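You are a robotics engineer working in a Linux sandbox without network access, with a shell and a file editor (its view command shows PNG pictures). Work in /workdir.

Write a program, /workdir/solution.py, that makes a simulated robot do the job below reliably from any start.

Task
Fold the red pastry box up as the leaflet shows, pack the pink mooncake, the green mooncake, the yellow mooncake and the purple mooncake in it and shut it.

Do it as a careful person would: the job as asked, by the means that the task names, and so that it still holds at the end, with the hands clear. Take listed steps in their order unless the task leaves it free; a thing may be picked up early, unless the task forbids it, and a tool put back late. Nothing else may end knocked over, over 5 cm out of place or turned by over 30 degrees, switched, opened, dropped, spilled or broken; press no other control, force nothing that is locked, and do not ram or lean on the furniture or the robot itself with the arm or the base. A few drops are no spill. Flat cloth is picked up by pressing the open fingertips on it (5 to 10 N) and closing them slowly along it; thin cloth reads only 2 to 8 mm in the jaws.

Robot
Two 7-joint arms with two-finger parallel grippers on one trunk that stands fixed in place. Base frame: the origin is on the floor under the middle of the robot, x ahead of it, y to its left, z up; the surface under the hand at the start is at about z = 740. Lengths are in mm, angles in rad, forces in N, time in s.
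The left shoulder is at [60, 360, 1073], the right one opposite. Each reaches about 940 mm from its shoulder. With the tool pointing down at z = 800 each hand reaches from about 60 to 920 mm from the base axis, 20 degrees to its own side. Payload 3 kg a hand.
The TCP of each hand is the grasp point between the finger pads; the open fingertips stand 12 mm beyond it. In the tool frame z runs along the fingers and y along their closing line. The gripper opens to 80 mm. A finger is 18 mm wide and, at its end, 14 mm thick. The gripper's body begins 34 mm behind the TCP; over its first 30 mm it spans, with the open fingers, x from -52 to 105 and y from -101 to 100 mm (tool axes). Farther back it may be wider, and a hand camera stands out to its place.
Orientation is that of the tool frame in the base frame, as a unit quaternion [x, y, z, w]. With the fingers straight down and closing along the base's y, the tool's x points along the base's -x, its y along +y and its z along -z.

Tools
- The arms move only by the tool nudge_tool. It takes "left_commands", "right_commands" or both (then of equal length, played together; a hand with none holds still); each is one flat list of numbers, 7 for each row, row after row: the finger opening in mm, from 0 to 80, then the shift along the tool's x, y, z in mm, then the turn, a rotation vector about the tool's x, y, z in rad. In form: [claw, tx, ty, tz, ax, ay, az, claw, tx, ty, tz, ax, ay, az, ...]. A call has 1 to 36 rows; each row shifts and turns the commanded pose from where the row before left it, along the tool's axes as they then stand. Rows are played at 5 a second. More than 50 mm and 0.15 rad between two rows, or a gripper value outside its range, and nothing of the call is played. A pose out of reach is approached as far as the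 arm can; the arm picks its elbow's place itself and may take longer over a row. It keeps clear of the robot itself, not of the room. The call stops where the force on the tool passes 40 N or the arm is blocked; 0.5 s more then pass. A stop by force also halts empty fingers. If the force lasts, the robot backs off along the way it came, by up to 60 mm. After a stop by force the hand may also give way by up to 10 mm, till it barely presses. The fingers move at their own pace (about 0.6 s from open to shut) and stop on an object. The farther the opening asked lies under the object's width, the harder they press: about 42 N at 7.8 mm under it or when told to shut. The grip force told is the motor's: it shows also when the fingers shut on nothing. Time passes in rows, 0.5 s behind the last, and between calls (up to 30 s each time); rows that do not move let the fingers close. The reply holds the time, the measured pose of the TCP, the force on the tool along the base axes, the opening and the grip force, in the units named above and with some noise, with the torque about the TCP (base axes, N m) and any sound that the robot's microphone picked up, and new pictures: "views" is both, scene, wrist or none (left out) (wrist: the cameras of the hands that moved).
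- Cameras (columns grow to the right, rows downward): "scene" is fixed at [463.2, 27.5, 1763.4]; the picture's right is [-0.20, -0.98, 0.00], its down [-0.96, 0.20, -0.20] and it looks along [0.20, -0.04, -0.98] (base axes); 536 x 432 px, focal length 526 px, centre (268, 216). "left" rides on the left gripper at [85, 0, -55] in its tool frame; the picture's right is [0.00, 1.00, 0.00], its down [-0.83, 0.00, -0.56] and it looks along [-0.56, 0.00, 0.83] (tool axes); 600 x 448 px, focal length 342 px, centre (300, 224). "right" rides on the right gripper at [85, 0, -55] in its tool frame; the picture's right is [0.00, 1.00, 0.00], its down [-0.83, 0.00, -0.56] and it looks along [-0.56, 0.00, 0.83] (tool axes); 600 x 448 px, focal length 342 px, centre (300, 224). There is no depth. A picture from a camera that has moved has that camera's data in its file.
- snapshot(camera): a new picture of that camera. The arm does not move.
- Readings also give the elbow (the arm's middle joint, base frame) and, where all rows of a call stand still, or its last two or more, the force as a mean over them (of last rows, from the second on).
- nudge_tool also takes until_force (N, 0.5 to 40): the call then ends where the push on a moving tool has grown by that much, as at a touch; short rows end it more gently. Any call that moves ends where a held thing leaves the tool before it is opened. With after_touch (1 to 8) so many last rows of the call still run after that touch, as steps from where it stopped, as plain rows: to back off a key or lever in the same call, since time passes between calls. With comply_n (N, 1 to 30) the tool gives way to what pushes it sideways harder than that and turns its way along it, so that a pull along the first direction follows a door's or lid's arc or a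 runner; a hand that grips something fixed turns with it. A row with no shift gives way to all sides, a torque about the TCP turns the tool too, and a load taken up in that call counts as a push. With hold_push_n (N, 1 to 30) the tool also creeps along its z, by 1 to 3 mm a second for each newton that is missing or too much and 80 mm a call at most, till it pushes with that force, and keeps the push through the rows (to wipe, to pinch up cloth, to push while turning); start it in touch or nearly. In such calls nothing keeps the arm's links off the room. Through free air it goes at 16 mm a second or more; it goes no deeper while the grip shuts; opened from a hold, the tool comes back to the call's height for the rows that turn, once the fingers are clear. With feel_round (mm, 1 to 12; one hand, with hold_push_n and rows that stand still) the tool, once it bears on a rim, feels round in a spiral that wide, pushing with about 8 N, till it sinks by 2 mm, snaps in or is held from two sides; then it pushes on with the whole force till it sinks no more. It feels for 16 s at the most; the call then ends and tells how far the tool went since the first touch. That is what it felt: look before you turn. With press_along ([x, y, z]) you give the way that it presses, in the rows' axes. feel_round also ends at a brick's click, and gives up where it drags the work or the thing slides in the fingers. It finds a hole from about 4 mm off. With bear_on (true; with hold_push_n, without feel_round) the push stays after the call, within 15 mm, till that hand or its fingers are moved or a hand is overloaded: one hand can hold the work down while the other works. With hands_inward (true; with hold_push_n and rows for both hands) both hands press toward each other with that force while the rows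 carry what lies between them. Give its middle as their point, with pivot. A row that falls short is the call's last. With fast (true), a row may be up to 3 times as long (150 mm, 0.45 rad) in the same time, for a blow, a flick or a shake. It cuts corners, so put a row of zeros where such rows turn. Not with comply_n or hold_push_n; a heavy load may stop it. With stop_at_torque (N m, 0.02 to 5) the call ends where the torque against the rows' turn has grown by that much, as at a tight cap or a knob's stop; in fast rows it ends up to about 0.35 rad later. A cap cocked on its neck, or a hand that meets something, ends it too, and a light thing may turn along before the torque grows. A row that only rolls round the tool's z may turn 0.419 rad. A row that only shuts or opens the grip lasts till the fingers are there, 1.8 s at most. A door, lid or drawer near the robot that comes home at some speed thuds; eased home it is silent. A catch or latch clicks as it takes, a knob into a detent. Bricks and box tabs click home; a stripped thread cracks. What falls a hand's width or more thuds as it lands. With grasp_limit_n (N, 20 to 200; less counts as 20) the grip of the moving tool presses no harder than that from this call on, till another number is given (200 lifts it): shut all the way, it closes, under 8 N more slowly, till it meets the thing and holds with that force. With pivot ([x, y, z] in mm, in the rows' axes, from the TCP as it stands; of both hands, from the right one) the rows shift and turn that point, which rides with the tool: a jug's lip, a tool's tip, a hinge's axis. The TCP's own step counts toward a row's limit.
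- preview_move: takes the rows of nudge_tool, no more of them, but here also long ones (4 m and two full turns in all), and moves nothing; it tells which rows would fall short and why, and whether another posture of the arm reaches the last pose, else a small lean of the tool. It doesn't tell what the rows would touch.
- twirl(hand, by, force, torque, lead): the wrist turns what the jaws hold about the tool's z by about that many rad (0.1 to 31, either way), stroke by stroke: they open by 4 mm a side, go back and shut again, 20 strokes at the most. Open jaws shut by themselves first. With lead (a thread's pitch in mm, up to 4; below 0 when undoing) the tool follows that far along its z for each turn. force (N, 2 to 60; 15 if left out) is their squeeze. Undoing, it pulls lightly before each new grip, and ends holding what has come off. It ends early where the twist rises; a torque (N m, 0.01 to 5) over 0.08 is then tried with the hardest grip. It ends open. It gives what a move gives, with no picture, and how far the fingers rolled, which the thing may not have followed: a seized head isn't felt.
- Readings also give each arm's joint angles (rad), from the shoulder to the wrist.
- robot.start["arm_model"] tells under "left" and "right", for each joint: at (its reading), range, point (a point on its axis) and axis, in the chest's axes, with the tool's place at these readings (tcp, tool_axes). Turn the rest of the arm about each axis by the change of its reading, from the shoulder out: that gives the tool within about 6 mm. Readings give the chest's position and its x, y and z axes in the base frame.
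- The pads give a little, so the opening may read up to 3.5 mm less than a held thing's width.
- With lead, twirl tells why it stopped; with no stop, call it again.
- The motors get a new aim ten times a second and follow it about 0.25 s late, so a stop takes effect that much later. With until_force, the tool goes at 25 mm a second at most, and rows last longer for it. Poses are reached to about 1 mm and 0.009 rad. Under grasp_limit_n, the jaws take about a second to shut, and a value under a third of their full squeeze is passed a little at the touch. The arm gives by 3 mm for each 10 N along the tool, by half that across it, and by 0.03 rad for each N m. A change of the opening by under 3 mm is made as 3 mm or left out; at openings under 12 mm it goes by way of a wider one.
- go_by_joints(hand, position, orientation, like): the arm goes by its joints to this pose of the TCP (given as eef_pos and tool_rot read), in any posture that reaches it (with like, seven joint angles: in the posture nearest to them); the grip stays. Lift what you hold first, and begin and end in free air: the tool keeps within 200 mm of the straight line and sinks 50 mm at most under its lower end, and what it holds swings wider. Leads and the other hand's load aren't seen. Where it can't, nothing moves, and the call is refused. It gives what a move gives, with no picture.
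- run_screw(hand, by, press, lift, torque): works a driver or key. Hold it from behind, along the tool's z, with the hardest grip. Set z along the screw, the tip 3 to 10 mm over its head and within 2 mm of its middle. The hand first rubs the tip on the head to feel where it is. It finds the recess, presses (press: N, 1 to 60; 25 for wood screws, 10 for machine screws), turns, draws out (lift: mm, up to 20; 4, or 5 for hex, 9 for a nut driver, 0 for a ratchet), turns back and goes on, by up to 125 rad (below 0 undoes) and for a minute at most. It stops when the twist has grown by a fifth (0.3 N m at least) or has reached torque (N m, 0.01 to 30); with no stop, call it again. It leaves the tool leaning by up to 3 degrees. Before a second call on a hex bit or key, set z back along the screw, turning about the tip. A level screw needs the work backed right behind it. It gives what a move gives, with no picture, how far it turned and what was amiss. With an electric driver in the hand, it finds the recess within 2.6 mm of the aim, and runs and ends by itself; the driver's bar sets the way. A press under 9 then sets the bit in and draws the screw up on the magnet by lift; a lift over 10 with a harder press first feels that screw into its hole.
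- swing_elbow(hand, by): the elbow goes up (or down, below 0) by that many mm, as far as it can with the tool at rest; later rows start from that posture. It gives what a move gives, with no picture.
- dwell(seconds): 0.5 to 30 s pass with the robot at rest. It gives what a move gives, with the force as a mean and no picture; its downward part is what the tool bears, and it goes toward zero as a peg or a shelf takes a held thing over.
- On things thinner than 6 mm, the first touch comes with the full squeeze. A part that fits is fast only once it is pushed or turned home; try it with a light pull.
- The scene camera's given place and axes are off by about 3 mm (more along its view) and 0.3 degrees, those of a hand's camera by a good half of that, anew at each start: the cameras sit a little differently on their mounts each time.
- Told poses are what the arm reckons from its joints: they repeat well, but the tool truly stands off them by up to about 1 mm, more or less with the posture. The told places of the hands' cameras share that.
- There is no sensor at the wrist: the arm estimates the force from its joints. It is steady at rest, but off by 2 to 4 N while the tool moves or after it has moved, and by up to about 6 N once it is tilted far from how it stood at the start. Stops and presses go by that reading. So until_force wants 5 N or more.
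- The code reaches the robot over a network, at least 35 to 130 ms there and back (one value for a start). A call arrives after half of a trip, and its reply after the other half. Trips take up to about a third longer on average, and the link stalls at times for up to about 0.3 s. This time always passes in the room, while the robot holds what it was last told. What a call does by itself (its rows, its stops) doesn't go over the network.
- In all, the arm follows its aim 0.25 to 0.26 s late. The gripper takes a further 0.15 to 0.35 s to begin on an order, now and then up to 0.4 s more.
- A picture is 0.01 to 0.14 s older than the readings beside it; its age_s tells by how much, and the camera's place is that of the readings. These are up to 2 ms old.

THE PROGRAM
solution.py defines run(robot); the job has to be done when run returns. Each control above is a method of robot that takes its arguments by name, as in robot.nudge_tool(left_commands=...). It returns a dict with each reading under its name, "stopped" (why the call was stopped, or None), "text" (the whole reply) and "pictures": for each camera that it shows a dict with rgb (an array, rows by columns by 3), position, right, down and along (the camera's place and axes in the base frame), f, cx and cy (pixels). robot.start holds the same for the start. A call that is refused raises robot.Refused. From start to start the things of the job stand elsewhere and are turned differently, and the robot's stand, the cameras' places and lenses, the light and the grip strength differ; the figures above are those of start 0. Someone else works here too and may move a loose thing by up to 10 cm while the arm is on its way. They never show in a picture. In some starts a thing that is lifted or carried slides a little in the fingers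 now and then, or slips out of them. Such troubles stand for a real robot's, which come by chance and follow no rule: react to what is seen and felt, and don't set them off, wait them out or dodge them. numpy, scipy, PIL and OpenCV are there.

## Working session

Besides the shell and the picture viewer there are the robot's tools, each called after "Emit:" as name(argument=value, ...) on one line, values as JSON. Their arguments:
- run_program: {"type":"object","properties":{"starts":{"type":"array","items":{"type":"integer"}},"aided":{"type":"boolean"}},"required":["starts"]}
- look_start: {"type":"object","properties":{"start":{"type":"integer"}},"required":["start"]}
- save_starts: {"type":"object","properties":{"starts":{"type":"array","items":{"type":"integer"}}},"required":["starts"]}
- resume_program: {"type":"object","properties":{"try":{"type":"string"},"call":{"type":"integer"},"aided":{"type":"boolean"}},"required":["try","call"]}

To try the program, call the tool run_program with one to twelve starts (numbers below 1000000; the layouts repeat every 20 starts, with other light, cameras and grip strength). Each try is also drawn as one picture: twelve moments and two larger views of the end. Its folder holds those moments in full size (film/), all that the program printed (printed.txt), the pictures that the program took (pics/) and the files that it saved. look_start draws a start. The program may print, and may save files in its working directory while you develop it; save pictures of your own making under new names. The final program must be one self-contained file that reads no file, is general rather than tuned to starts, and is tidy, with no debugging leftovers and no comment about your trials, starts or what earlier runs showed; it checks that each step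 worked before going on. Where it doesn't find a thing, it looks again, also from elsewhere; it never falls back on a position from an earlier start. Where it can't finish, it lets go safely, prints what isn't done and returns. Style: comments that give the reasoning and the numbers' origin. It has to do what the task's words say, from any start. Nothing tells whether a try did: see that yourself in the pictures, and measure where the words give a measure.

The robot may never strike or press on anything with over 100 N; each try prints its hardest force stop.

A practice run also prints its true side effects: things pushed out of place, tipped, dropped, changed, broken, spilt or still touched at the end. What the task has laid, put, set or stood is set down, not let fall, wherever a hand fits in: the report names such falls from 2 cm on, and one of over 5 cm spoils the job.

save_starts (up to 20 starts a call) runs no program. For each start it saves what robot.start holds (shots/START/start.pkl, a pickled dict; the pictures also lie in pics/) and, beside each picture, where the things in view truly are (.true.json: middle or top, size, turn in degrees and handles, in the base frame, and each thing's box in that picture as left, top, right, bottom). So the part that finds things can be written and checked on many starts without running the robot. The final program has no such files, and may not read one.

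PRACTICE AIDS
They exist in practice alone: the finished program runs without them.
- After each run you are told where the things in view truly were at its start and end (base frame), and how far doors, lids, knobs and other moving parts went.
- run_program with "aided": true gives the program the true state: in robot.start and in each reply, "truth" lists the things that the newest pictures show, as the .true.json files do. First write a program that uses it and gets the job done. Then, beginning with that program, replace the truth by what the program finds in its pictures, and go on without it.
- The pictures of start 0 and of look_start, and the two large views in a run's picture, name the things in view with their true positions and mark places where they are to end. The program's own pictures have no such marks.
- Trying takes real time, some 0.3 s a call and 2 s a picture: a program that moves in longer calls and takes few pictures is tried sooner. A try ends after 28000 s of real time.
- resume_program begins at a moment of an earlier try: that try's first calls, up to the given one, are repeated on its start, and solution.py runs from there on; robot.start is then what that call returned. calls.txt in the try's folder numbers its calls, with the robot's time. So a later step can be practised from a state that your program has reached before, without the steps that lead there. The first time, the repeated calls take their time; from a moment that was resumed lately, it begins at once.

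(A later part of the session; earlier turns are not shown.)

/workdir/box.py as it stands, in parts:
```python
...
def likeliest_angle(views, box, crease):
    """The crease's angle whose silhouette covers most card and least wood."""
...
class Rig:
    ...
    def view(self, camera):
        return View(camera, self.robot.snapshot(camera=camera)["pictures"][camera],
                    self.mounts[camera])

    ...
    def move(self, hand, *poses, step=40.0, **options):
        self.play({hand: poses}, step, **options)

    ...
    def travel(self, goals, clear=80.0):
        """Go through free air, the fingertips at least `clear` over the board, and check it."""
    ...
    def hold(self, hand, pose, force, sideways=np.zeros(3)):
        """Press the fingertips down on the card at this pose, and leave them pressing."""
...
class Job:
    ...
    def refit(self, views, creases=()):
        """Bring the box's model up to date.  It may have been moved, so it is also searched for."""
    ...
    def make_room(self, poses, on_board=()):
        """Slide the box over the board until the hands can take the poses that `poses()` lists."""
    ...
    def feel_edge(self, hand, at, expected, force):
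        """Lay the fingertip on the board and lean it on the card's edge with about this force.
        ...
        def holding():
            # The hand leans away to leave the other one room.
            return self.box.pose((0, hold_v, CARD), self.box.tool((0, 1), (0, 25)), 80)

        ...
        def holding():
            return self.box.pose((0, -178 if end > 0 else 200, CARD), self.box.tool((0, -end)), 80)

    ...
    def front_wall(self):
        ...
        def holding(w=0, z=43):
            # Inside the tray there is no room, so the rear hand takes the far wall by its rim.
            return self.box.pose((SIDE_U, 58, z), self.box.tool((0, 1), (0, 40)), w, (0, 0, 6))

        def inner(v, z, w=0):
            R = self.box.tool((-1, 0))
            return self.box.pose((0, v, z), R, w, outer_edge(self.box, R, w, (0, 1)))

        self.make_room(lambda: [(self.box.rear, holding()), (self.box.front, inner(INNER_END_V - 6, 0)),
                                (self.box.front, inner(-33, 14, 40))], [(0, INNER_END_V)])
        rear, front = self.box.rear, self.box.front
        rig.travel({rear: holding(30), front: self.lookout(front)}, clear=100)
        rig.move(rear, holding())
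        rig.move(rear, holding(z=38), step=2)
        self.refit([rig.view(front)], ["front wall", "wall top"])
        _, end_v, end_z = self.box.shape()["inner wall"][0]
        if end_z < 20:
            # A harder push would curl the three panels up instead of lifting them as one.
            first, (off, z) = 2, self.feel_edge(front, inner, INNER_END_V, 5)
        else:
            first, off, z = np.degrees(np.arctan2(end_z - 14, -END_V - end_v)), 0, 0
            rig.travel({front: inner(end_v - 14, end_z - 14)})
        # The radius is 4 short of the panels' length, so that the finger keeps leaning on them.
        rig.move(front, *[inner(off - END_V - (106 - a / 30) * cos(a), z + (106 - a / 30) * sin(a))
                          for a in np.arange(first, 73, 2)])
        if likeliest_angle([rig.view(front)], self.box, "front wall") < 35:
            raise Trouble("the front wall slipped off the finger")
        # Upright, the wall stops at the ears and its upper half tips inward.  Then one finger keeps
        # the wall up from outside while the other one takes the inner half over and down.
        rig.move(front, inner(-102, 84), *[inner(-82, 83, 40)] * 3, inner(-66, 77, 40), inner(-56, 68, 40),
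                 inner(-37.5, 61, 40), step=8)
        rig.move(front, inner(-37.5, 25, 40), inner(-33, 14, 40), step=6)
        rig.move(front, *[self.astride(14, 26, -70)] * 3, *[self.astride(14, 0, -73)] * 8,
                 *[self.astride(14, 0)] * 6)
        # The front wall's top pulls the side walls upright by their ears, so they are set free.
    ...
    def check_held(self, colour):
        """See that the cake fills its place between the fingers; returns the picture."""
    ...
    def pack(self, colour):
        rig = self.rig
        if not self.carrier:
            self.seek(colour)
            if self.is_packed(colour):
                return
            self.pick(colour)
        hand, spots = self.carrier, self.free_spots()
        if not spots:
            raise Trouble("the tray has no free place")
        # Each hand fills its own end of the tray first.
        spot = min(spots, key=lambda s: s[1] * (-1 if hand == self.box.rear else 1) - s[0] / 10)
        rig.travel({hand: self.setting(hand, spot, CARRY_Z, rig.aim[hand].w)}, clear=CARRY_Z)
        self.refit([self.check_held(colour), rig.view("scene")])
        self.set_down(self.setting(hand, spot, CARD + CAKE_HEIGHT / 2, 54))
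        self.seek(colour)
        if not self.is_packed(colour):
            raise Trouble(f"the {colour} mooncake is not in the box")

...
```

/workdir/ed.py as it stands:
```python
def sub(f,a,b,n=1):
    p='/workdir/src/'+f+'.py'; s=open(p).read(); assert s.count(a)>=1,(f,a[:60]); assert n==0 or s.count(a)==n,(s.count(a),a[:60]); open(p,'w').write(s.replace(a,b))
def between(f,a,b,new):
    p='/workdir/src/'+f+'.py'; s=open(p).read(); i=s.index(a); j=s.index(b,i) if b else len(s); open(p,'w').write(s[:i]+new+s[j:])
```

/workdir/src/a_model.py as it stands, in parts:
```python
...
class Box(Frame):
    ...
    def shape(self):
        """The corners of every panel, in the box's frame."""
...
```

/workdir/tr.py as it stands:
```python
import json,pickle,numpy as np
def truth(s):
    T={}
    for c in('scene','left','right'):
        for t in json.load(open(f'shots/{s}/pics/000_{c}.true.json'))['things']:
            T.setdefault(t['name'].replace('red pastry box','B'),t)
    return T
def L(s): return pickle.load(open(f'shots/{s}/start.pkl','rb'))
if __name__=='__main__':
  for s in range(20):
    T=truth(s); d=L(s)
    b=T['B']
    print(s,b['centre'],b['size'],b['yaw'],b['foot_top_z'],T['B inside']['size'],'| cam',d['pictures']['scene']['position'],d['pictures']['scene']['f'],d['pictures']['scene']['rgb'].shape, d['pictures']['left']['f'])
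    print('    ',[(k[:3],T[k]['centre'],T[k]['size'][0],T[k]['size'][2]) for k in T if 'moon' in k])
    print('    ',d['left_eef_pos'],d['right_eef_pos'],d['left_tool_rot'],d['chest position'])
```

```bash
cd /workdir && ./st 070_start5 5 48 | cut -c1-140; F=24 ./st 070_start5 15 | cut -c1-170; F=24 ./st 070_start9 15 | cut -c1-170; ./st 070_start9 11 40 | cut -c1-150
```

```text
/workdir/runs/070_start5
STEP 5 the front wall call 107
108 travel<overview:614 t243 l e0,0,-1 F0,2,1 r e0,-1,-1 F4,-2,-2 | 
FIT moved 0.9 err 1.0,1.3,0.1 
PLAN None lack 0.0 []
111 travel<front_wall:614 t250 l e0,1,0 F0,0,1 r e0,-1,1 F4,1,0 | 
112 front_wall:1064 t251 r e1,-1,0 F4,0,0 w2.9/23.2 | lS=90 box=559,76,751,178,t0
113 front_wall:1065 t252 r e1,0,5 F2,-1,11 w2.9/22.9 | 
FIT moved 1.6 err -0.9,0.0,-0.0 front wall 1(0) wall top -1(-0)
115 travel<feel_edge:614 t257 l e0,1,-1 F-1,0,2 (r e1,0,5 F3,-1,10 | 
116 feel_edge<front_wall:920 t259 l e0,1,2 F-1,0,8 (r e1,0,5 F4,0,10 | 
117 feel_edge<front_wall:930 t260 l e0,2,0 F-1,7,1 (r e1,-1,5 F4,-1,10 | 
118 feel_edge<front_wall:930 t261 l e-1,3,0 F-1,8,2 (r e2,-1,5 F4,-2,10 | 
119 front_wall:1075 t269 l e0,1,0 F1,1,1 (r e2,-2,5 F5,-2,9 | WT=4 FW=3 box=560,74,750,178,t0
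PRINT the front wall: the front wall slipped off the finger
121 let_go:1422 t271 l e-1,1,0 F1,0,0 (r e2,-2,5 F4,-2,10 | 
122 let_go:1423 t272 l e0,1,0 F1,0,0 (r e2,-2,4 F4,-2,9 | 
123 let_go:1422 t273 r e0,0,0 F4,0,0 | 
124 let_go:1423 t275 r e0,0,-1 F3,1,-4 | 
125 travel<overview:614 t279 l e-1,1,1 F1,-1,2 r e0,0,0 F4,-1,0 | 
FIT moved 3.4 err 1.0,1.3,0.0 
PLAN None lack 0.0 []
128 travel<front_wall:614 t286 l e0,2,0 F0,0,2 r e1,-2,-1 F1,4,-1 | 
129 front_wall:1064 t287 r e0,-1,0 F2,4,-1 w2.9/23.2 | 
130 front_wall:1065 t288 r e0,-1,5 F0,2,9 w2.9/22.9 | 
FIT moved 3.3 err -1.1,0.0,-0.0 front wall 5(3) wall top -0(4)
132 travel<feel_edge:614 t293 l e0,2,0 F0,0,2 (r e0,-1,5 F1,3,9 | 
133 feel_edge<front_wall:920 t295 l e0,1,2 F0,1,7 (r e0,-1,5 F1,3,8 | 
134 feel_edge<front_wall:930 t297 l e-1,2,0 F0,6,2 (r e1,-1,5 F1,3,9 | 
135 feel_edge<front_wall:930 t297 l e-1,3,0 F0,8,2 (r e1,-1,5 F2,2,8 | 
136 front_wall:1075 t305 l e0,1,0 F-1,2,0 | IW=8 WT=16 FW=62 rFE=84 lFE=88 box=561,72,750,179,t0
138 front_wall:1081 t309 l e-1,2,1 F1,6,4 | WT=72 FW=91 rFE=98 lFE=94
139 front_wall:1083 t311 l e0,0,2 F1,-1,6 w40.3/0.6 | IW=50 WT=97 rFE=91 lFE=91 rS=90
140 front_wall:1084 t315 l e0,0,1 F-2,-2,3 w18.0/15.9 (r e1,0,4 F2,6,7 | IW=89 WT=79 box=562,76,751,177,t0
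141 front_wall:1087 t316 r e1,0,0 F5,5,-2 w2.9/23.3 | IW=105 WT=70
142 front_wall:1088 t318 r e0,-1,-1 F1,4,-3 | IW=109 box=563,74,751,178,t0
143 front_wall:1089 t319 r e-1,-1,0 F2,1,-1 | 
144 bear_down<seat_tabs:1106 t321 l e0,1,7 F-5,4,17 w9.4/19.7 | 
145 bear_down<seat_tabs:1106 t322 l e0,1,9 F-6,4,19 w9.4/20.4 | IW=107 WT=73
146 bear_down<seat_tabs:1106 t322 l e0,1,9 F-3,5,22 w9.4/20.2 heard=click, click | IW=100 WT=80
147 bear_down<seat_tabs:1106 t323 l e1,1,11 F-5,5,25 w9.4/20.6 | 
148 bear_down<seat_tabs:1106 t324 l e1,1,9 F-6,3,25 w9.4/20.8 | 
149 bear_down<seat_tabs:1106 t325 l e1,1,11 F-8,4,26 w9.4/20.4 | 
150 seat_tabs<front_wall:1116 t326 l e0,1,0 F1,1,2 w9.4/20.1 | box=562,73,753,178,t0
151 seat_tabs<front_wall:1117 t327 l e0,1,0 F1,1,3 | box=563,74,751,178,t0
152 bear_down<seat_tabs:1106 t329 l e0,1,3 F-4,0,9 | 
153 bear_down<seat_tabs:1106 t330 l e1,1,5 F-3,0,11 | 
154 bear_down<seat_tabs:1106 t330 l e0,0,6 F-5,0,15 | IW=98
155 bear_down<seat_tabs:1106 t331 l e0,0,7 F-8,0,17 | IW=93 WT=86
/workdir/runs/070_start5
426 raise_lid<shut:1344 t800 (l e1,1,7 F1,1,20 r e0,-3,1 F4,-2,0 | 
427 raise_lid<shut:1363 t804 (l e1,1,7 F2,1,20 r e-1,-2,1 F5,1,-1 | LID=10
428 raise_lid<shut:1365 t807 (l e1,1,7 F2,1,20 r e-1,-2,2 F4,-1,1 | LID=49 BW=91
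429 lower_lid<shut:1386 t811 (l e1,1,7 F2,1,21 r e-1,-2,1 F4,1,-1 | 
430 lower_lid<shut:1387 t812 (l e1,1,7 F2,1,20 r e0,-1,2 F2,1,0 | 
431 lower_lid<shut:1388 t814 (l e1,1,7 F2,1,20 r e-1,-1,2 F5,0,1 | LID=56
432 lower_lid<shut:1389 t816 l e0,1,0 F2,-1,0 | 
433 lower_lid<shut:1390 t818 r e0,-1,1 F3,-1,1 | LID=69
434 lower_lid<shut:1392 t822 l e0,1,0 F0,2,0 | FL=105
435 lower_lid<shut:1393 t823 l e0,1,1 F2,0,1 r e0,-1,1 F4,0,-1 w79.7/0.6 | FL=103 LID=76
436 lower_lid<shut:1395 t824 r e-1,-2,1 F3,0,0 | LID=82 BW=88
437 lower_lid<shut:1396 t827 l e0,0,0 F1,0,0 | FL=95
438 lower_lid<shut:1397 t829 r e-1,-1,1 F4,0,2 | FL=88 LID=93
439 dwell<lower_lid:548 t834 | 
440 lower_lid<shut:1399 t835 r e0,-1,1 F2,1,-1 | rBE=91 lBE=91
441 lower_lid<shut:1400 t837 r e0,-2,0 F4,0,-1 | 
442 dwell<shut:548 t842 | 
443 travel<look:614 t846 l e-1,1,0 F-1,0,0 r e0,-2,0 F4,1,-2 | 
FIT moved 1.2 err -0.4,-0.4,0.4 lid 88(91)
DONE
/workdir/runs/070_start9
424 raise_lid<shut:1344 t759 (l e1,1,7 F-1,1,25 r e0,-1,-1 F0,-5,1 | 
425 raise_lid<shut:1344 t760 (l e1,1,7 F-1,1,24 r e1,-3,0 F-1,-10,2 | 
426 raise_lid<shut:1363 t763 (l e1,1,7 F-1,1,24 r e2,0,0 F-2,-5,0 | LID=15
427 raise_lid<shut:1365 t766 (l e1,1,7 F-1,1,24 r e2,-1,0 F-1,-4,2 | LID=49 BW=90
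428 lower_lid<shut:1386 t770 (l e2,1,7 F0,1,25 r e2,0,0 F-1,-5,1 | 
429 lower_lid<shut:1387 t772 (l e2,1,7 F0,1,24 r e1,0,-1 F-2,-2,2 | 
430 lower_lid<shut:1388 t774 (l e2,1,7 F0,1,24 r e2,0,0 F0,-5,2 | LID=56
431 lower_lid<shut:1389 t776 l e0,0,0 F-1,0,1 | 
432 lower_lid<shut:1390 t778 r e2,0,-1 F1,-5,2 | LID=70
433 lower_lid<shut:1392 t781 l e-1,1,1 F1,4,3 | FL=100 LID=75 BW=86
434 lower_lid<shut:1393 t783 l e0,1,0 F-1,3,3 r e2,0,0 F1,-4,3 | rBE=91 LID=80
435 lower_lid<shut:1395 t784 r e2,0,-1 F1,-6,4 | lBE=89 LID=85
436 lower_lid<shut:1396 t786 l e-1,0,0 F1,0,3 | FL=92 pu=471,193,763,t0
437 lower_lid<shut:1397 t788 r e2,1,1 F0,-3,6 | FL=87 LID=93 BW=90 box=497,222,750,179,t0
438 dwell<lower_lid:548 t793 | 
439 lower_lid<shut:1399 t794 r e2,0,-1 F0,-1,-1 | FL=85
440 lower_lid<shut:1400 t797 r e2,-1,0 F2,-1,-1 | 
441 dwell<shut:548 t802 | 
442 travel<look:614 t806 l e0,0,0 F1,0,2 r e2,0,-1 F0,0,0 | 
FIT moved 2.4 err 0.4,-1.5,-0.0 lid 88(95)
DONE
/workdir/runs/070_start9
STEP 11 packing the pink mooncake call 286
287 travel<overview:614 t571 l e0,1,0 F0,1,2 r e0,0,0 F1,-1,0 | 
FIT moved 0.1 err 0.0,0.3,0.2 
290 travel<pick:614 t574 r e1,0,1 F1,0,0 | 
291 travel<pick:614 t577 l e-1,0,0 F-1,2,1 | 
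293 travel<pick:614 t579 l e-1,0,-1 F0,0,3 | pi=472,383,760,t0
PRINT packing the pink mooncake: the pink mooncake is not where it was
295 let_go:1422 t581 l e-1,0,0 F0,1,2 | 
296 let_go:1423 t583 l e-1,0,1 F1,1,1 | 
297 let_go:1422 t584 r e0,0,1 F1,-2,0 | 
298 let_go:1423 t585 r e0,0,0 F1,-2,0 | 
299 travel<overview:614 t588 l e-1,0,1 F1,1,1 r e1,0,1 F0,-2,0 | 
FIT moved 0.1 err -0.0,0.4,0.1 
302 travel<pick:614 t592 r e0,0,0 F-1,0,1 | 
303 travel<pick:614 t595 l e0,0,0 F0,1,1 | 
305 travel<pick:614 t597 l e0,0,0 F1,0,2 | 
307 pick<pack:1246 t600 l e-1,-1,0 F2,1,4 | 
308 pick<pack:1250 t601 l e-1,-1,0 F2,2,4 | 
309 pick<pack:1251 t602 l e-1,-1,0 F2,2,4 w44.8/5.7 | 
310 pick<pack:1257 t603 l e-1,0,0 F1,0,1 w44.8/5.5 | pi=471,383,770,t0
312 pick<pack:1257 t605 l e-1,-1,0 F1,2,1 w44.8/6.1 | pi=470,382,824,t0
314 travel<pack:614 t607 l e-1,-1,0 F0,0,1 w44.8/5.9 | pi=522,245,823,t0
FIT moved 3.5 err -2.8,-1.8,0.4 
317 set_down<pack:1275 t610 l e-1,0,0 F1,0,1 w44.8/5.4 | pi=519,243,773,t0
318 set_down<pack:1276 t611 l e-1,1,1 F1,1,2 w44.8/5.5 | pi=519,244,763,t0
319 set_down<pack:1277 t612 l e-1,1,1 F1,1,2 | 
320 set_down<pack:1279 t614 l e-1,0,1 F1,0,0 | 
321 travel<overview:614 t617 l e0,0,1 F1,1,1 r e1,-1,0 F0,-3,1 | 
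FIT moved 3.5 err -0.1,0.4,0.1 
```

```bash
cd /workdir && python3 - <<'E'
from ed import *
between('e_job','''        _, end_v, end_z = self.box.shape()["inner wall"][0]''','''        if likeliest_angle([rig.view(front)]''','''        _, end_v, end_z = self.box.shape()["inner wall"][0]
        if end_z < 20:
            # The finger takes the flat end along by friction alone and can lose it.  A first lift
            # leaves the end some 10 off the board, which gives the second one a sure hold.
            # More than 5 N would curl the three panels up instead of lifting them as one.
            lift([*range(2, 31, 2), *[30] * 10, 22, 14, 6], *self.feel_edge(front, inner, INNER_END_V, 5))
            rig.move(front, inner(INNER_END_V - 10, 10))
            lift(range(2, 73, 2), *self.feel_edge(front, inner, INNER_END_V, 5))
        else:
            rig.travel({front: inner(end_v - 14, end_z - 14)})
            lift(np.arange(np.degrees(np.arctan2(end_z - 14, -END_V - end_v)), 73, 2), 0, 0)
''')
sub('e_job','''        self.make_room(lambda: [(self.box.rear, holding()), (self.box.front, inner(INNER_END_V - 6, 0)),''','''        def lift(angles, off, z):
            # The radius is 4 short of the panels' length, so that the finger keeps leaning on them.
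            arc = [(a, 106 - a / 30) for a in angles]
            rig.move(front, *[inner(off - END_V - r * cos(a), z + r * sin(a)) for a, r in arc])

        self.make_room(lambda: [(self.box.rear, holding()), (self.box.front, inner(INNER_END_V - 6, 0)),''')
sub('f_pack','''        self.refit([self.check_held(colour), rig.view("scene")])
''','''        # The cake hides much of the box now, so this look only counts if the box has been moved.
        before = self.box
        self.refit([self.check_held(colour), rig.view("scene")])
        if np.linalg.norm(self.box.origin - before.origin) < 7:
            self.box = before
''')
E
./mk; timeout 550 python3 smoke.py 5 2>&1 | tail -2
```

```text
5 320 7:-8,0,4 8:-12,0,-2 8!697,73 10:0,10,-2 13!698,70
```

Emit:
run_program(starts=[0,1,2,4], aided=true)

```text
start 0: the program ran to its end; ended at 973 s after 510 calls; force stops 0; side effects: none; picture: runs/071_start0/film.png
truly, at the start (base frame, mm): red pastry box middle [637.0, -46.0, 750.0], turned -17.0 degrees; pink mooncake middle [537.0, 374.0, 760.0], turned -48.0 degrees; red pastry box inside top [637.0, -44.0, 752.0], turned -17.0 degrees; green mooncake middle [658.0, -292.0, 760.0], turned 19.0 degrees; yellow mooncake middle [760.0, 357.0, 760.0], turned -165.0 degrees; purple mooncake middle [766.0, -270.0, 760.0], turned 64.0 degrees; red pastry box inner wall middle [588.0, -206.0, 750.0], turned to 0.0 degrees (shut 90.0, open 0.0); red pastry box wall top middle [597.0, -178.0, 750.0], turned to -0.0 degrees (shut 90.0, open 0.0); red pastry box front wall middle [605.0, -149.0, 750.0], turned to -0.0 degrees (shut 90.0, open 0.0); red pastry box left lid wing middle [610.0, 187.0, 750.0], turned to 0.0 degrees (shut 90.0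, open 0.0); red pastry box right front ear middle [704.0, -178.0, 750.0], turned to -0.0 degrees (shut 90.0, open 0.0); red pastry box lid flap middle [726.0, 251.0, 750.0], turned to 0.0 degrees (shut 90.0, open 0.0); red pastry box left front ear middle [507.0, -119.0, 750.0], turned to -0.0 degrees (shut 90.0, open 0.0); red pastry box lid middle [698.0, 157.0, 750.0], turned to 0.0 degrees (shut 90.0, open 0.0); red pastry box left back ear middle [569.0, 87.0, 750.0], turned to 0.0 degrees (shut 90.0, open 0.0); red pastry box right side middle [736.0, -75.0, 750.0], turned to -0.0 degrees (shut 90.0, open 0.0)
truly, at the end (base frame, mm): red pastry box middle [579.0, -118.0, 750.0], turned 3.0 degrees; red pastry box wall top middle [583.0, -197.0, 804.0], turned to 89.0 degrees (shut 90.0, open 0.0); red pastry box lid flap middle [583.0, -188.0, 785.0], turned to 88.6 degrees (shut 90.0, open 0.0); red pastry box front wall middle [583.0, -200.0, 777.0], turned to 89.5 degrees (shut 90.0, open 0.0); red pastry box inner wall middle [583.0, -193.0, 777.0], turned to 90.2 degrees (shut 90.0, open 0.0); red pastry box lid middle [579.0, -111.0, 805.0], turned to 91.0 degrees (shut 90.0, open 0.0); red pastry box left lid wing middle [508.0, -118.0, 785.0], turned to 91.1 degrees (shut 90.0, open 0.0); red pastry box left side middle [503.0, -122.0, 777.0], turned to 90.0 degrees (shut 90.0, open 0.0); red pastry box right lid wing middle [650.0, -112.0, 785.0], turned to 94.0 degrees (shut 90.0, open 0.0); red pastry box right side middle [656.0, -115.0, 777.0], turned to 90.4 degrees (shut 90.0, open 0.0); red pastry box back wall middle [575.0, -36.0, 777.0], turned to 87.6 degrees (shut 90.0, open 0.0); maple pastry board middle [652.0, 8.0, 744.0], turned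 -88.0 degrees
truly, parts that move: red pastry box inner wall turns from 90 (shut) to 0 (open) degrees: 0 at the start, 0 to 109.6 on the way, 90.2 at the end; red pastry box wall top turns from 90 (shut) to 0 (open) degrees: -0 at the start, -0.1 to 97.9 on the way, 89 at the end; red pastry box front wall turns from 90 (shut) to 0 (open) degrees: -0 at the start, -0 to 90.6 on the way, 89.5 at the end; red pastry box left lid wing turns from 90 (shut) to 0 (open) degrees: 0 at the start, 0 to 161.8 on the way, 91.1 at the end; red pastry box right front ear turns from 90 (shut) to 0 (open) degrees: -0 at the start, -11.8 to 144.5 on the way, 89.6 at the end; red pastry box lid flap turns from 90 (shut) to 0 (open) degrees: 0 at the start, -0.1 to 145.2 on the way, 88.6 at the end; red pastry box left front ear turns from 90 (shut) to 0 (open) degrees: -0 at the start, -43.2 to 146.4 on the way, 89.6 at the end; red pastry box lid turns from 90 (shut) to 0 (open) degrees: 0 at the start, -3.1 to 91.9 on the way, 91 at the end
the near lid wing: the box is not where it was
the near lid wing: the box is not where it was

start 1: the program ran to its end; ended at 836 s after 458 calls; force stops 0; side effects: none; picture: runs/071_start1/film.png
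truly, at the start (base frame, mm): red pastry box middle [600.0, 194.0, 750.0], turned 180.0 degrees; pink mooncake middle [524.0, 447.0, 760.0], turned -27.0 degrees; red pastry box inside top [600.0, 192.0, 752.0], turned 180.0 degrees; green mooncake middle [560.0, -279.0, 760.0], turned 144.0 degrees; yellow mooncake middle [780.0, 358.0, 756.0], turned 86.0 degrees; purple mooncake middle [707.0, -256.0, 760.0], turned 60.0 degrees; red pastry box front wall middle [601.0, 302.0, 750.0], turned to -0.0 degrees (shut 90.0, open 0.0); red pastry box wall top middle [601.0, 332.0, 750.0], turned to -0.0 degrees (shut 90.0, open 0.0); red pastry box inner wall middle [601.0, 361.0, 750.0], turned to 0.0 degrees (shut 90.0, open 0.0); red pastry box right front ear middle [498.0, 301.0, 750.0], turned to -0.0 degrees (shut 90.0, open 0.0); red pastry box lid flap middle [600.0, -116.0, 750.0], turned to 0.0 degrees (shut 90.0, open 0.0); red pastry box left front ear middle [704.0, 301.0, 750.0], turned to -0.0 degrees (shut 90.0, open 0.0); red pastry box right side middle [497.0, 194.0, 750.0], turned to -0.0 degrees (shut 90.0, open 0.0); red pastry box right lid wing middle [508.0, -21.0, 750.0], turned to 0.0 degrees (shut 90.0, open 0.0); red pastry box lid middle [600.0, -18.0, 750.0], turned to 0.0 degrees (shut 90.0, open 0.0); red pastry box left side middle [704.0, 194.0, 750.0], turned to -0.0 degrees (shut 90.0, open 0.0)
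truly, at the end (base frame, mm): red pastry box wall top middle [565.0, 273.0, 803.0], turned to 94.8 degrees (shut 90.0, open 0.0); red pastry box front wall middle [565.0, 276.0, 777.0], turned to 89.5 degrees (shut 90.0, open 0.0); red pastry box inner wall middle [565.0, 269.0, 777.0], turned to 84.4 degrees (shut 90.0, open 0.0); red pastry box lid flap middle [566.0, 265.0, 775.0], turned to 85.2 degrees (shut 90.0, open 0.0); red pastry box lid middle [572.0, 188.0, 800.0], turned to 94.6 degrees (shut 90.0, open 0.0); red pastry box right lid wing middle [500.0, 184.0, 780.0], turned to 90.4 degrees (shut 90.0, open 0.0); red pastry box right side middle [495.0, 188.0, 777.0], turned to 90.4 degrees (shut 90.0, open 0.0); red pastry box left lid wing middle [642.0, 196.0, 780.0], turned to 93.8 degrees (shut 90.0, open 0.0); red pastry box left side middle [648.0, 201.0, 777.0], turned to 90.3 degrees (shut 90.0, open 0.0); red pastry box back wall middle [579.0, 113.0, 777.0], turned to 87.9 degrees (shut 90.0, open 0.0); maple pastry board middle [601.0, 100.0, 744.0], turned -90.0 degrees; pastry box leaflet middle [920.0, 81.0, 873.0], turned -102.0 degrees
truly, parts that move: red pastry box front wall turns from 90 (shut) to 0 (open) degrees: -0 at the start, -3.1 to 90.6 on the way, 89.5 at the end; red pastry box wall top turns from 90 (shut) to 0 (open) degrees: -0 at the start, -0 to 97.8 on the way, 94.8 at the end; red pastry box inner wall turns from 90 (shut) to 0 (open) degrees: 0 at the start, 0 to 103.6 on the way, 84.4 at the end; red pastry box right front ear turns from 90 (shut) to 0 (open) degrees: -0 at the start, -52.2 to 143.2 on the way, 89.6 at the end; red pastry box lid flap turns from 90 (shut) to 0 (open) degrees: 0 at the start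, -0.1 to 129.9 on the way, 85.2 at the end; red pastry box left front ear turns from 90 (shut) to 0 (open) degrees: -0 at the start, -28.3 to 144.4 on the way, 89.6 at the end; red pastry box right side turns from 90 (shut) to 0 (open) degrees: -0 at the start, -0 to 155.3 on the way, 90.4 at the end; red pastry box right lid wing turns from 90 (shut) to 0 (open) degrees: 0 at the start, 0 to 167.7 on the way, 90.4 at the end

start 2: the program ran to its end; ended at 766 s after 400 calls; force stops 0; side effects: none; picture: runs/071_start2/film.png
truly, at the start (base frame, mm): red pastry box middle [512.0, 59.0, 750.0], turned 179.0 degrees; pink mooncake middle [530.0, 360.0, 757.0], turned -153.0 degrees; red pastry box inside top [512.0, 58.0, 752.0], turned 179.0 degrees; green mooncake middle [433.0, -378.0, 760.0], turned -26.0 degrees; yellow mooncake middle [609.0, 360.0, 757.0], turned 136.0 degrees; purple mooncake middle [620.0, -272.0, 760.0], turned 111.0 degrees; red pastry box lid flap middle [510.0, -250.0, 750.0], turned to 0.0 degrees (shut 90.0, open 0.0); red pastry box lid middle [511.0, -152.0, 750.0], turned to 0.0 degrees (shut 90.0, open 0.0); red pastry box left lid wing middle [603.0, -156.0, 750.0], turned to 0.0 degrees (shut 90.0, open 0.0); red pastry box left front ear middle [616.0, 166.0, 750.0], turned to -0.0 degrees (shut 90.0, open 0.0); red pastry box inner wall middle [514.0, 227.0, 750.0], turned to 0.0 degrees (shut 90.0, open 0.0); red pastry box wall top middle [514.0, 198.0, 750.0], turned to -0.0 degrees (shut 90.0, open 0.0); red pastry box right lid wing middle [418.0, -154.0, 750.0], turned to 0.0 degrees (shut 90.0, open 0.0); red pastry box front wall middle [513.0, 168.0, 750.0], turned to -0.0 degrees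 (shut 90.0, open 0.0); red pastry box back wall middle [511.0, -49.0, 750.0], turned to -0.0 degrees (shut 90.0, open 0.0); red pastry box left back ear middle [614.0, -49.0, 750.0], turned to 0.0 degrees (shut 90.0, open 0.0)
truly, at the end (base frame, mm): red pastry box wall top middle [506.0, 148.0, 804.0], turned to 89.5 degrees (shut 90.0, open 0.0); red pastry box front wall middle [506.0, 151.0, 777.0], turned to 89.5 degrees (shut 90.0, open 0.0); red pastry box inner wall middle [506.0, 144.0, 777.0], turned to 89.7 degrees (shut 90.0, open 0.0); red pastry box lid flap middle [506.0, 140.0, 776.0], turned to 85.8 degrees (shut 90.0, open 0.0); red pastry box lid middle [505.0, 62.0, 801.0], turned to 94.0 degrees (shut 90.0, open 0.0); red pastry box right lid wing middle [433.0, 66.0, 780.0], turned to 90.8 degrees (shut 90.0, open 0.0); red pastry box right side middle [429.0, 70.0, 777.0], turned to 90.5 degrees (shut 90.0, open 0.0); red pastry box left lid wing middle [575.0, 64.0, 781.0], turned to 95.9 degrees (shut 90.0, open 0.0); red pastry box left side middle [581.0, 68.0, 777.0], turned to 91.3 degrees (shut 90.0, open 0.0); red pastry box back wall middle [504.0, -13.0, 777.0], turned to 87.8 degrees (shut 90.0, open 0.0); maple pastry board middle [511.0, -35.0, 744.0], turned -91.0 degrees; pastry box leaflet middle [825.0, -5.0, 873.0], turned -96.0 degrees
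truly, parts that move: red pastry box lid flap turns from 90 (shut) to 0 (open) degrees: 0 at the start, -0.1 to 130.1 on the way, 85.8 at the end; red pastry box lid turns from 90 (shut) to 0 (open) degrees: 0 at the start, -3 to 94.1 on the way, 94 at the end; red pastry box left lid wing turns from 90 (shut) to 0 (open) degrees: 0 at the start, 0 to 163.9 on the way, 95.9 at the end; red pastry box left front ear turns from 90 (shut) to 0 (open) degrees: -0 at the start, -29 to 143.9 on the way, 89.6 at the end; red pastry box inner wall turns from 90 (shut) to 0 (open) degrees: 0 at the start, 0 to 108.7 on the way, 89.7 at the end; red pastry box wall top turns from 90 (shut) to 0 (open) degrees: -0 at the start, -0 to 98 on the way, 89.5 at the end; red pastry box right lid wing turns from 90 (shut) to 0 (open) degrees: 0 at the start, 0 to 165.7 on the way, 90.8 at the end; red pastry box front wall turns from 90 (shut) to 0 (open) degrees: -0 at the start, -0.2 to 90.6 on the way, 89.5 at the end

start 4: the program ran to its end; ended at 900 s after 490 calls; force stops 0; side effects: none; picture: runs/071_start4/film.png
truly, at the start (base frame, mm): red pastry box middle [607.0, 71.0, 750.0], turned -179.0 degrees; pink mooncake middle [585.0, 373.0, 756.0], turned 74.0 degrees; red pastry box inside top [607.0, 69.0, 752.0], turned -179.0 degrees; green mooncake middle [529.0, -367.0, 760.0], turned -157.0 degrees; yellow mooncake middle [723.0, 259.0, 760.0], turned -11.0 degrees; purple mooncake middle [735.0, -360.0, 760.0], turned -86.0 degrees; red pastry box lid flap middle [612.0, -239.0, 750.0], turned to 0.0 degrees (shut 90.0, open 0.0); red pastry box inner wall middle [604.0, 238.0, 750.0], turned to 0.0 degrees (shut 90.0, open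 0.0); red pastry box wall top middle [605.0, 209.0, 750.0], turned to -0.0 degrees (shut 90.0, open 0.0); red pastry box front wall middle [605.0, 179.0, 750.0], turned to -0.0 degrees (shut 90.0, open 0.0); red pastry box right front ear middle [502.0, 176.0, 750.0], turned to -0.0 degrees (shut 90.0, open 0.0); red pastry box lid middle [611.0, -140.0, 750.0], turned to 0.0 degrees (shut 90.0, open 0.0); red pastry box right lid wing middle [518.0, -145.0, 750.0], turned to 0.0 degrees (shut 90.0, open 0.0); red pastry box left lid wing middle [703.0, -142.0, 750.0], turned to 0.0 degrees (shut 90.0, open 0.0); red pastry box left front ear middle [708.0, 180.0, 750.0], turned to -0.0 degrees (shut 90.0, open 0.0); red pastry box right side middle [504.0, 69.0, 750.0], turned to -0.0 degrees (shut 90.0, open 0.0)
truly, at the end (base frame, mm): red pastry box inside top [576.0, 114.0, 752.0], turned 180.0 degrees; red pastry box wall top middle [577.0, 194.0, 804.0], turned to 89.5 degrees (shut 90.0, open 0.0); red pastry box front wall middle [577.0, 197.0, 777.0], turned to 89.5 degrees (shut 90.0, open 0.0); red pastry box inner wall middle [577.0, 190.0, 777.0], turned to 89.7 degrees (shut 90.0, open 0.0); red pastry box lid flap middle [577.0, 185.0, 775.0], turned to 85.1 degrees (shut 90.0, open 0.0); red pastry box lid middle [576.0, 108.0, 800.0], turned to 94.7 degrees (shut 90.0, open 0.0); red pastry box right lid wing middle [504.0, 111.0, 780.0], turned to 90.0 degrees (shut 90.0, open 0.0); red pastry box right side middle [500.0, 116.0, 777.0], turned to 90.6 degrees (shut 90.0, open 0.0); red pastry box left lid wing middle [647.0, 110.0, 780.0], turned to 94.2 degrees (shut 90.0, open 0.0); red pastry box left side middle [652.0, 115.0, 777.0],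 turned to 91.3 degrees (shut 90.0, open 0.0); red pastry box back wall middle [576.0, 33.0, 777.0], turned to 87.8 degrees (shut 90.0, open 0.0); maple pastry board middle [610.0, -23.0, 744.0], turned -89.0 degrees; pastry box leaflet middle [910.0, 39.0, 873.0], turned -90.0 degrees
truly, parts that move: red pastry box lid flap turns from 90 (shut) to 0 (open) degrees: 0 at the start, -0.1 to 128.8 on the way, 85.1 at the end; red pastry box inner wall turns from 90 (shut) to 0 (open) degrees: 0 at the start, 0 to 109.5 on the way, 89.7 at the end; red pastry box wall top turns from 90 (shut) to 0 (open) degrees: -0 at the start, -0.1 to 97.9 on the way, 89.5 at the end; red pastry box front wall turns from 90 (shut) to 0 (open) degrees: -0 at the start, -0.5 to 90.6 on the way, 89.5 at the end; red pastry box right front ear turns from 90 (shut) to 0 (open) degrees: -0 at the start, -49.7 to 143.9 on the way, 89.6 at the end; red pastry box lid turns from 90 (shut) to 0 (open) degrees: 0 at the start, -4 to 94.7 on the way, 94.7 at the end; red pastry box right lid wing turns from 90 (shut) to 0 (open) degrees: 0 at the start, 0 to 162.5 on the way, 90 at the end; red pastry box left lid wing turns from 90 (shut) to 0 (open) degrees: 0 at the start, 0 to 161.2 on the way, 94.2 at the end
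packing the pink mooncake: the pink mooncake is not in the hand
packing the purple mooncake: the purple mooncake is not in the hand
packing the purple mooncake: the purple mooncake is not in the hand
```

```bash
cd /workdir && F=8 ./st 071_start1 5 48 | cut -c1-140;  ./st 071_start0 9 | cut -c1-150; ./st 071_start0 7 42 | cut -c1-150
```

```text
/workdir/runs/071_start1
FIT moved 2.0 err -0.9,-0.9,-0.0 front wall 1(-0) wall top 0(0)
125 travel<feel_edge:614 t270 l e1,1,0 F-1,-1,-1 (r e0,-1,5 F-3,-4,9 | 
126 feel_edge<front_wall:920 t272 l e0,1,2 F-1,0,4 (r e0,0,5 F-2,-4,8 | 
127 feel_edge<front_wall:930 t274 l e0,3,0 F-1,6,1 (r e0,-1,5 F-2,-5,9 | 
128 lift<front_wall:1063 t280 l e0,2,0 F-2,4,0 (r e1,-3,5 F-1,-8,9 | IW=2 WT=2 FW=4 box=593,181,750,180,t0
129 front_wall:1078 t281 l e1,0,0 F-1,-2,-1 (r e1,-2,5 F-1,-7,8 | 
130 travel<feel_edge:614 t283 l e1,0,-1 F1,0,0 (r e1,-2,5 F-1,-7,8 | 
131 feel_edge<front_wall:920 t285 l e1,0,2 F-1,-2,3 (r e1,-2,5 F-1,-7,8 | 
132 feel_edge<front_wall:930 t286 l e0,2,0 F-1,5,0 (r e1,-2,5 F-1,-7,8 | 
133 feel_edge<front_wall:930 t287 l e0,3,0 F-2,6,0 (r e1,-2,5 F0,-7,8 | 
134 lift<front_wall:1063 t295 l e1,1,0 F-1,1,-2 (r e1,-2,5 F1,-5,7 | IW=8 WT=8 FW=66 rFE=86 lFE=88
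136 front_wall:1087 t299 l e1,1,2 F0,3,2 (r e1,-2,5 F1,-6,7 | IW=10 WT=72 FW=91 rFE=97 lFE=94
137 front_wall:1089 t301 l e1,0,2 F-1,-1,1 w40.2/0.8 (r e1,-2,5 F0,-6,7 | IW=46 WT=98 rFE=92 lFE=91 rS=90
138 front_wall:1090 t305 l e1,-1,1 F-2,-4,1 w19.9/16.3 (r e0,0,5 F-1,-1,8 | IW=80 WT=85 rFE=90 box=594,185,751,179,t0
139 front_wall:1093 t306 r e0,0,1 F1,1,1 w2.8/18.0 | IW=82 box=592,185,751,178,t0
140 front_wall:1094 t307 r e-1,-1,0 F-1,-3,0 | IW=93 WT=76 lBE=77 box=594,185,750,179,t0
141 front_wall:1095 t309 r e-1,-1,-1 F-1,-2,0 | IW=103 WT=70
142 bear_down<seat_tabs:1112 t310 l e2,1,6 F-5,2,14 w9.4/18.4 | WT=77 box=594,182,751,179,t0
143 bear_down<seat_tabs:1112 t311 l e2,1,7 F-4,3,16 w9.4/18.3 | 
144 bear_down<seat_tabs:1112 t312 l e2,1,8 F-5,3,18 w9.4/19.0 heard=click, click | IW=100 WT=80
145 bear_down<seat_tabs:1112 t312 l e2,0,10 F-6,3,21 w9.4/18.3 | 
146 bear_down<seat_tabs:1112 t313 l e3,0,10 F-6,4,22 w9.4/18.8 | 
147 bear_down<seat_tabs:1112 t314 l e3,0,11 F-6,2,23 w9.4/18.9 | 
148 bear_down<seat_tabs:1112 t315 l e3,0,12 F-5,3,24 w9.4/18.7 | 
149 bear_down<seat_tabs:1112 t315 l e3,0,13 F-6,3,29 w9.4/18.1 | 
150 seat_tabs<front_wall:1122 t317 l e1,0,0 F-1,0,-2 w9.4/18.7 | box=593,181,754,179,t0
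151 seat_tabs<front_wall:1123 t318 l e1,0,0 F-1,0,-1 | IW=98 box=593,182,751,179,t0
152 bear_down<seat_tabs:1112 t319 l e1,0,3 F-2,1,4 | 
153 bear_down<seat_tabs:1112 t320 l e2,0,4 F-2,0,8 | 
154 bear_down<seat_tabs:1112 t321 l e2,0,6 F-2,0,10 | 
155 bear_down<seat_tabs:1112 t322 l e2,0,7 F-4,0,15 | IW=96 WT=84
156 bear_down<seat_tabs:1112 t322 l e2,0,8 F-5,0,16 | IW=91 WT=88
157 bear_down<seat_tabs:1112 t323 l e2,0,10 F-6,0,20 | 
158 bear_down<seat_tabs:1112 t324 l e2,-1,11 F-8,1,22 | 
159 bear_down<seat_tabs:1112 t325 l e2,-1,12 F-8,0,26 | 
160 seat_tabs<front_wall:1128 t326 l e1,1,1 F-2,-1,-1 | 
161 seat_tabs<front_wall:1129 t328 l e1,1,1 F-2,-1,-1 | 
162 seat_tabs<front_wall:1130 t329 l e1,0,1 F-1,-1,-2 | 
163 travel<look:614 t333 l e2,1,0 F-1,0,0 r e-1,-1,0 F2,0,0 | 
FIT moved 2.9 err 0.0,-0.5,0.2 front wall 90(90)
/workdir/runs/071_start0
STEP 9 the lid's flap call 323
324 travel<overview:614 t656 l e0,0,0 F0,0,0 r e1,1,0 F-1,2,-1 | 
FIT moved 2.5 err 0.6,-1.8,-0.1 
PLAN None lack 0.0 []
327 travel<pin:614 t663 l e0,0,0 F-1,0,0 r e-2,0,1 F1,0,1 | 
328 hold<pin:626 t664 r e1,1,0 F0,0,2 | 
329 hold<pin:629 t665 r e1,2,7 F-4,-1,16 | 
330 hold<pin:631 t666 r e3,1,10 F-2,-3,23 | 
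FIT moved 1.9 err 1.4,-0.5,0.4 
332 travel<feel_edge:614 t671 l e0,-1,0 F-1,1,-1 (r e3,1,10 F-2,-3,23 | 
333 feel_edge<prise:920 t673 l e0,-1,2 F-1,0,2 (r e3,1,10 F-1,-3,23 | 
334 feel_edge<prise:930 t675 l e0,5,0 F-1,13,2 (r e3,1,10 F-1,-3,23 | 
335 prise<lid_flap:941 t679 l e0,3,2 F-2,9,4 (r e3,0,10 F-1,-4,23 | FL=49
336 lid_flap:1188 t680 l e0,-1,0 F-1,0,-2 (r e3,0,10 F-2,-5,24 | FL=20
337 travel<lid_flap:614 t684 l e0,-1,1 F0,0,0 (r e3,1,10 F-1,-3,23 | 
338 crease<lid_flap:951 t686 l e0,3,1 F-2,9,3 (r e3,1,10 F-1,-4,23 | FL=35
339 crease<lid_flap:953 t688 l e0,0,0 F-5,3,3 (r e3,1,10 F-1,-4,24 | FL=130
340 dwell<crease:548 t692 (r e3,1,10 F-1,-3,23 | 
341 crease<lid_flap:955 t694 l e-1,0,0 F-2,0,-2 (r e3,1,10 F0,-3,23 | FL=74
342 travel<look:614 t697 l e0,-1,0 F-2,0,0 (r e3,1,10 F0,-2,23 | 
FIT moved 1.1 err 1.0,0.4,0.3 flap 62(74)
344 travel<lid_flap:614 t700 l e1,0,0 F-1,2,-1 w48.0/0.1 (r e3,1,10 F0,-2,23 | 
345 crease<lid_flap:951 t702 l e0,0,0 F-2,2,0 w7.8/0.1 (r e3,2,10 F0,-2,23 | 
346 crease<lid_flap:953 t704 l e0,1,1 F-3,1,1 (r e3,2,10 F0,-2,23 | FL=136
347 dwell<crease:548 t708 (r e3,2,10 F0,-2,23 | 
348 crease<lid_flap:955 t711 l e-1,0,0 F-1,1,0 (r e3,2,10 F0,-1,23 | FL=80
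349 travel<look:614 t713 l e-1,0,0 F-1,0,-1 (r e3,2,10 F0,-1,22 | 
FIT moved 0.4 err 1.2,0.1,0.3 flap 61(80)
351 travel<lid_flap:614 t716 l e0,-1,0 F-2,0,0 w47.8/0.1 (r e3,2,10 F-1,-1,23 | 
352 crease<lid_flap:951 t718 l e0,0,1 F-1,0,0 w11.8/0.1 (r e3,2,10 F0,-1,22 | 
353 crease<lid_flap:953 t721 l e0,0,1 F-1,2,2 (r e3,2,10 F0,-1,22 | FL=145
354 dwell<crease:548 t725 (r e3,2,10 F0,-1,22 | 
355 crease<lid_flap:955 t728 l e0,0,0 F0,1,0 (r e3,2,10 F0,-1,23 | FL=86
356 travel<look:614 t730 l e0,0,0 F0,1,-2 (r e4,2,10 F0,0,22 | box=579,-114,750,3,t0
FIT moved 1.9 err 1.2,-2.3,0.3 flap 105(86)
358 release<lid_flap:638 t732 r e1,0,-1 F0,1,2 | 
359 release<lid_flap:639 t733 r e1,0,0 F2,2,2 | 
/workdir/runs/071_start0
STEP 7 the near lid wing call 180
181 travel<overview:614 t392 l e1,1,0 F0,0,-1 r e-1,0,-1 F-1,3,1 | 
FIT moved 0.8 err 0.1,-0.9,-0.0 
PLAN 0,0,18deg lack 27.039896121203004 [15]
184 travel<make_room:614 t397 l e-2,-2,-1 F-1,1,0 r e0,1,1 F-2,0,1 | 
185 hold<make_room:626 t398 l e0,0,1 F0,1,0 | 
186 hold<make_room:629 t399 l e1,0,4 F-2,2,5 | 
187 hold<make_room:631 t400 l e1,-1,7 F-5,1,13 | 
188 make_room<side_panel:888 t402 l e1,-1,7 F-4,2,14 | box=632,-49,750,346,t0
189 release<make_room:638 t403 l e0,0,0 F0,0,-1 | 
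190 release<make_room:639 t404 l e0,0,0 F0,0,0 | 
191 travel<overview:614 t407 l e0,-2,1 F0,-1,-2 r e1,0,0 F0,0,2 | 
FIT moved 53.9 err -0.1,-0.6,0.1 
PLAN 0,0,16deg lack 26.541959347001878 [15]
194 travel<make_room:614 t412 l e1,-1,0 F0,0,0 r e0,1,0 F-2,0,1 | 
195 hold<make_room:626 t413 l e0,0,0 F0,1,-1 | 
196 hold<make_room:629 t414 l e0,-1,4 F-2,2,6 | 
197 hold<make_room:631 t415 l e1,-2,7 F-3,1,11 | 
198 make_room<side_panel:888 t417 l e3,-1,7 F0,1,10 | box=641,-51,750,349,t0
199 release<make_room:638 t418 l e0,0,0 F0,1,1 | 
200 release<make_room:639 t420 l e0,-1,0 F0,1,-1 | 
201 travel<overview:614 t423 l e0,0,0 F-2,1,0 r e1,0,-1 F0,0,1 | 
FIT moved 47.3 err -0.0,-0.4,0.2 
PLAN 0,0,13deg lack 17.091750866099225 [15]
204 travel<make_room:614 t428 l e0,-1,1 F0,1,0 r e0,0,1 F1,0,1 | 
205 hold<make_room:626 t428 l e-1,0,0 F1,1,0 | 
206 hold<make_room:629 t430 l e0,-1,4 F-3,0,8 | 
207 hold<make_room:631 t431 l e1,-1,6 F0,0,11 | 
208 make_room<side_panel:888 t433 l e2,-1,6 F0,2,10 | box=647,-52,750,351,t0
209 release<make_room:638 t434 l e0,0,0 F-1,1,-1 | 
210 release<make_room:639 t435 l e-1,0,-1 F0,1,0 | 
211 travel<pin:614 t440 l e-1,0,1 F-2,0,0 r e0,1,0 F0,1,1 | 
212 hold<pin:626 t441 l e1,-1,0 F-2,1,-2 | 
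213 hold<pin:629 t442 l e2,-1,10 F-4,-1,20 | 
214 hold<pin:631 t443 l e5,-1,13 F3,-2,24 | 
FIT moved 39.7 err 0.5,0.4,0.2 
PRINT the near lid wing: the box is not where it was
216 let_go:1432 t445 l e0,-1,0 F-1,-1,-1 | 
217 let_go:1433 t447 l e0,-1,0 F-1,0,-2 | 
218 let_go:1432 t449 r e0,0,0 F-1,0,1 | 
219 let_go:1433 t450 r e0,0,0 F-1,0,1 | 
220 travel<overview:614 t454 l e0,-2,0 F0,1,0 r e0,-1,1 F0,-1,1 | 
```

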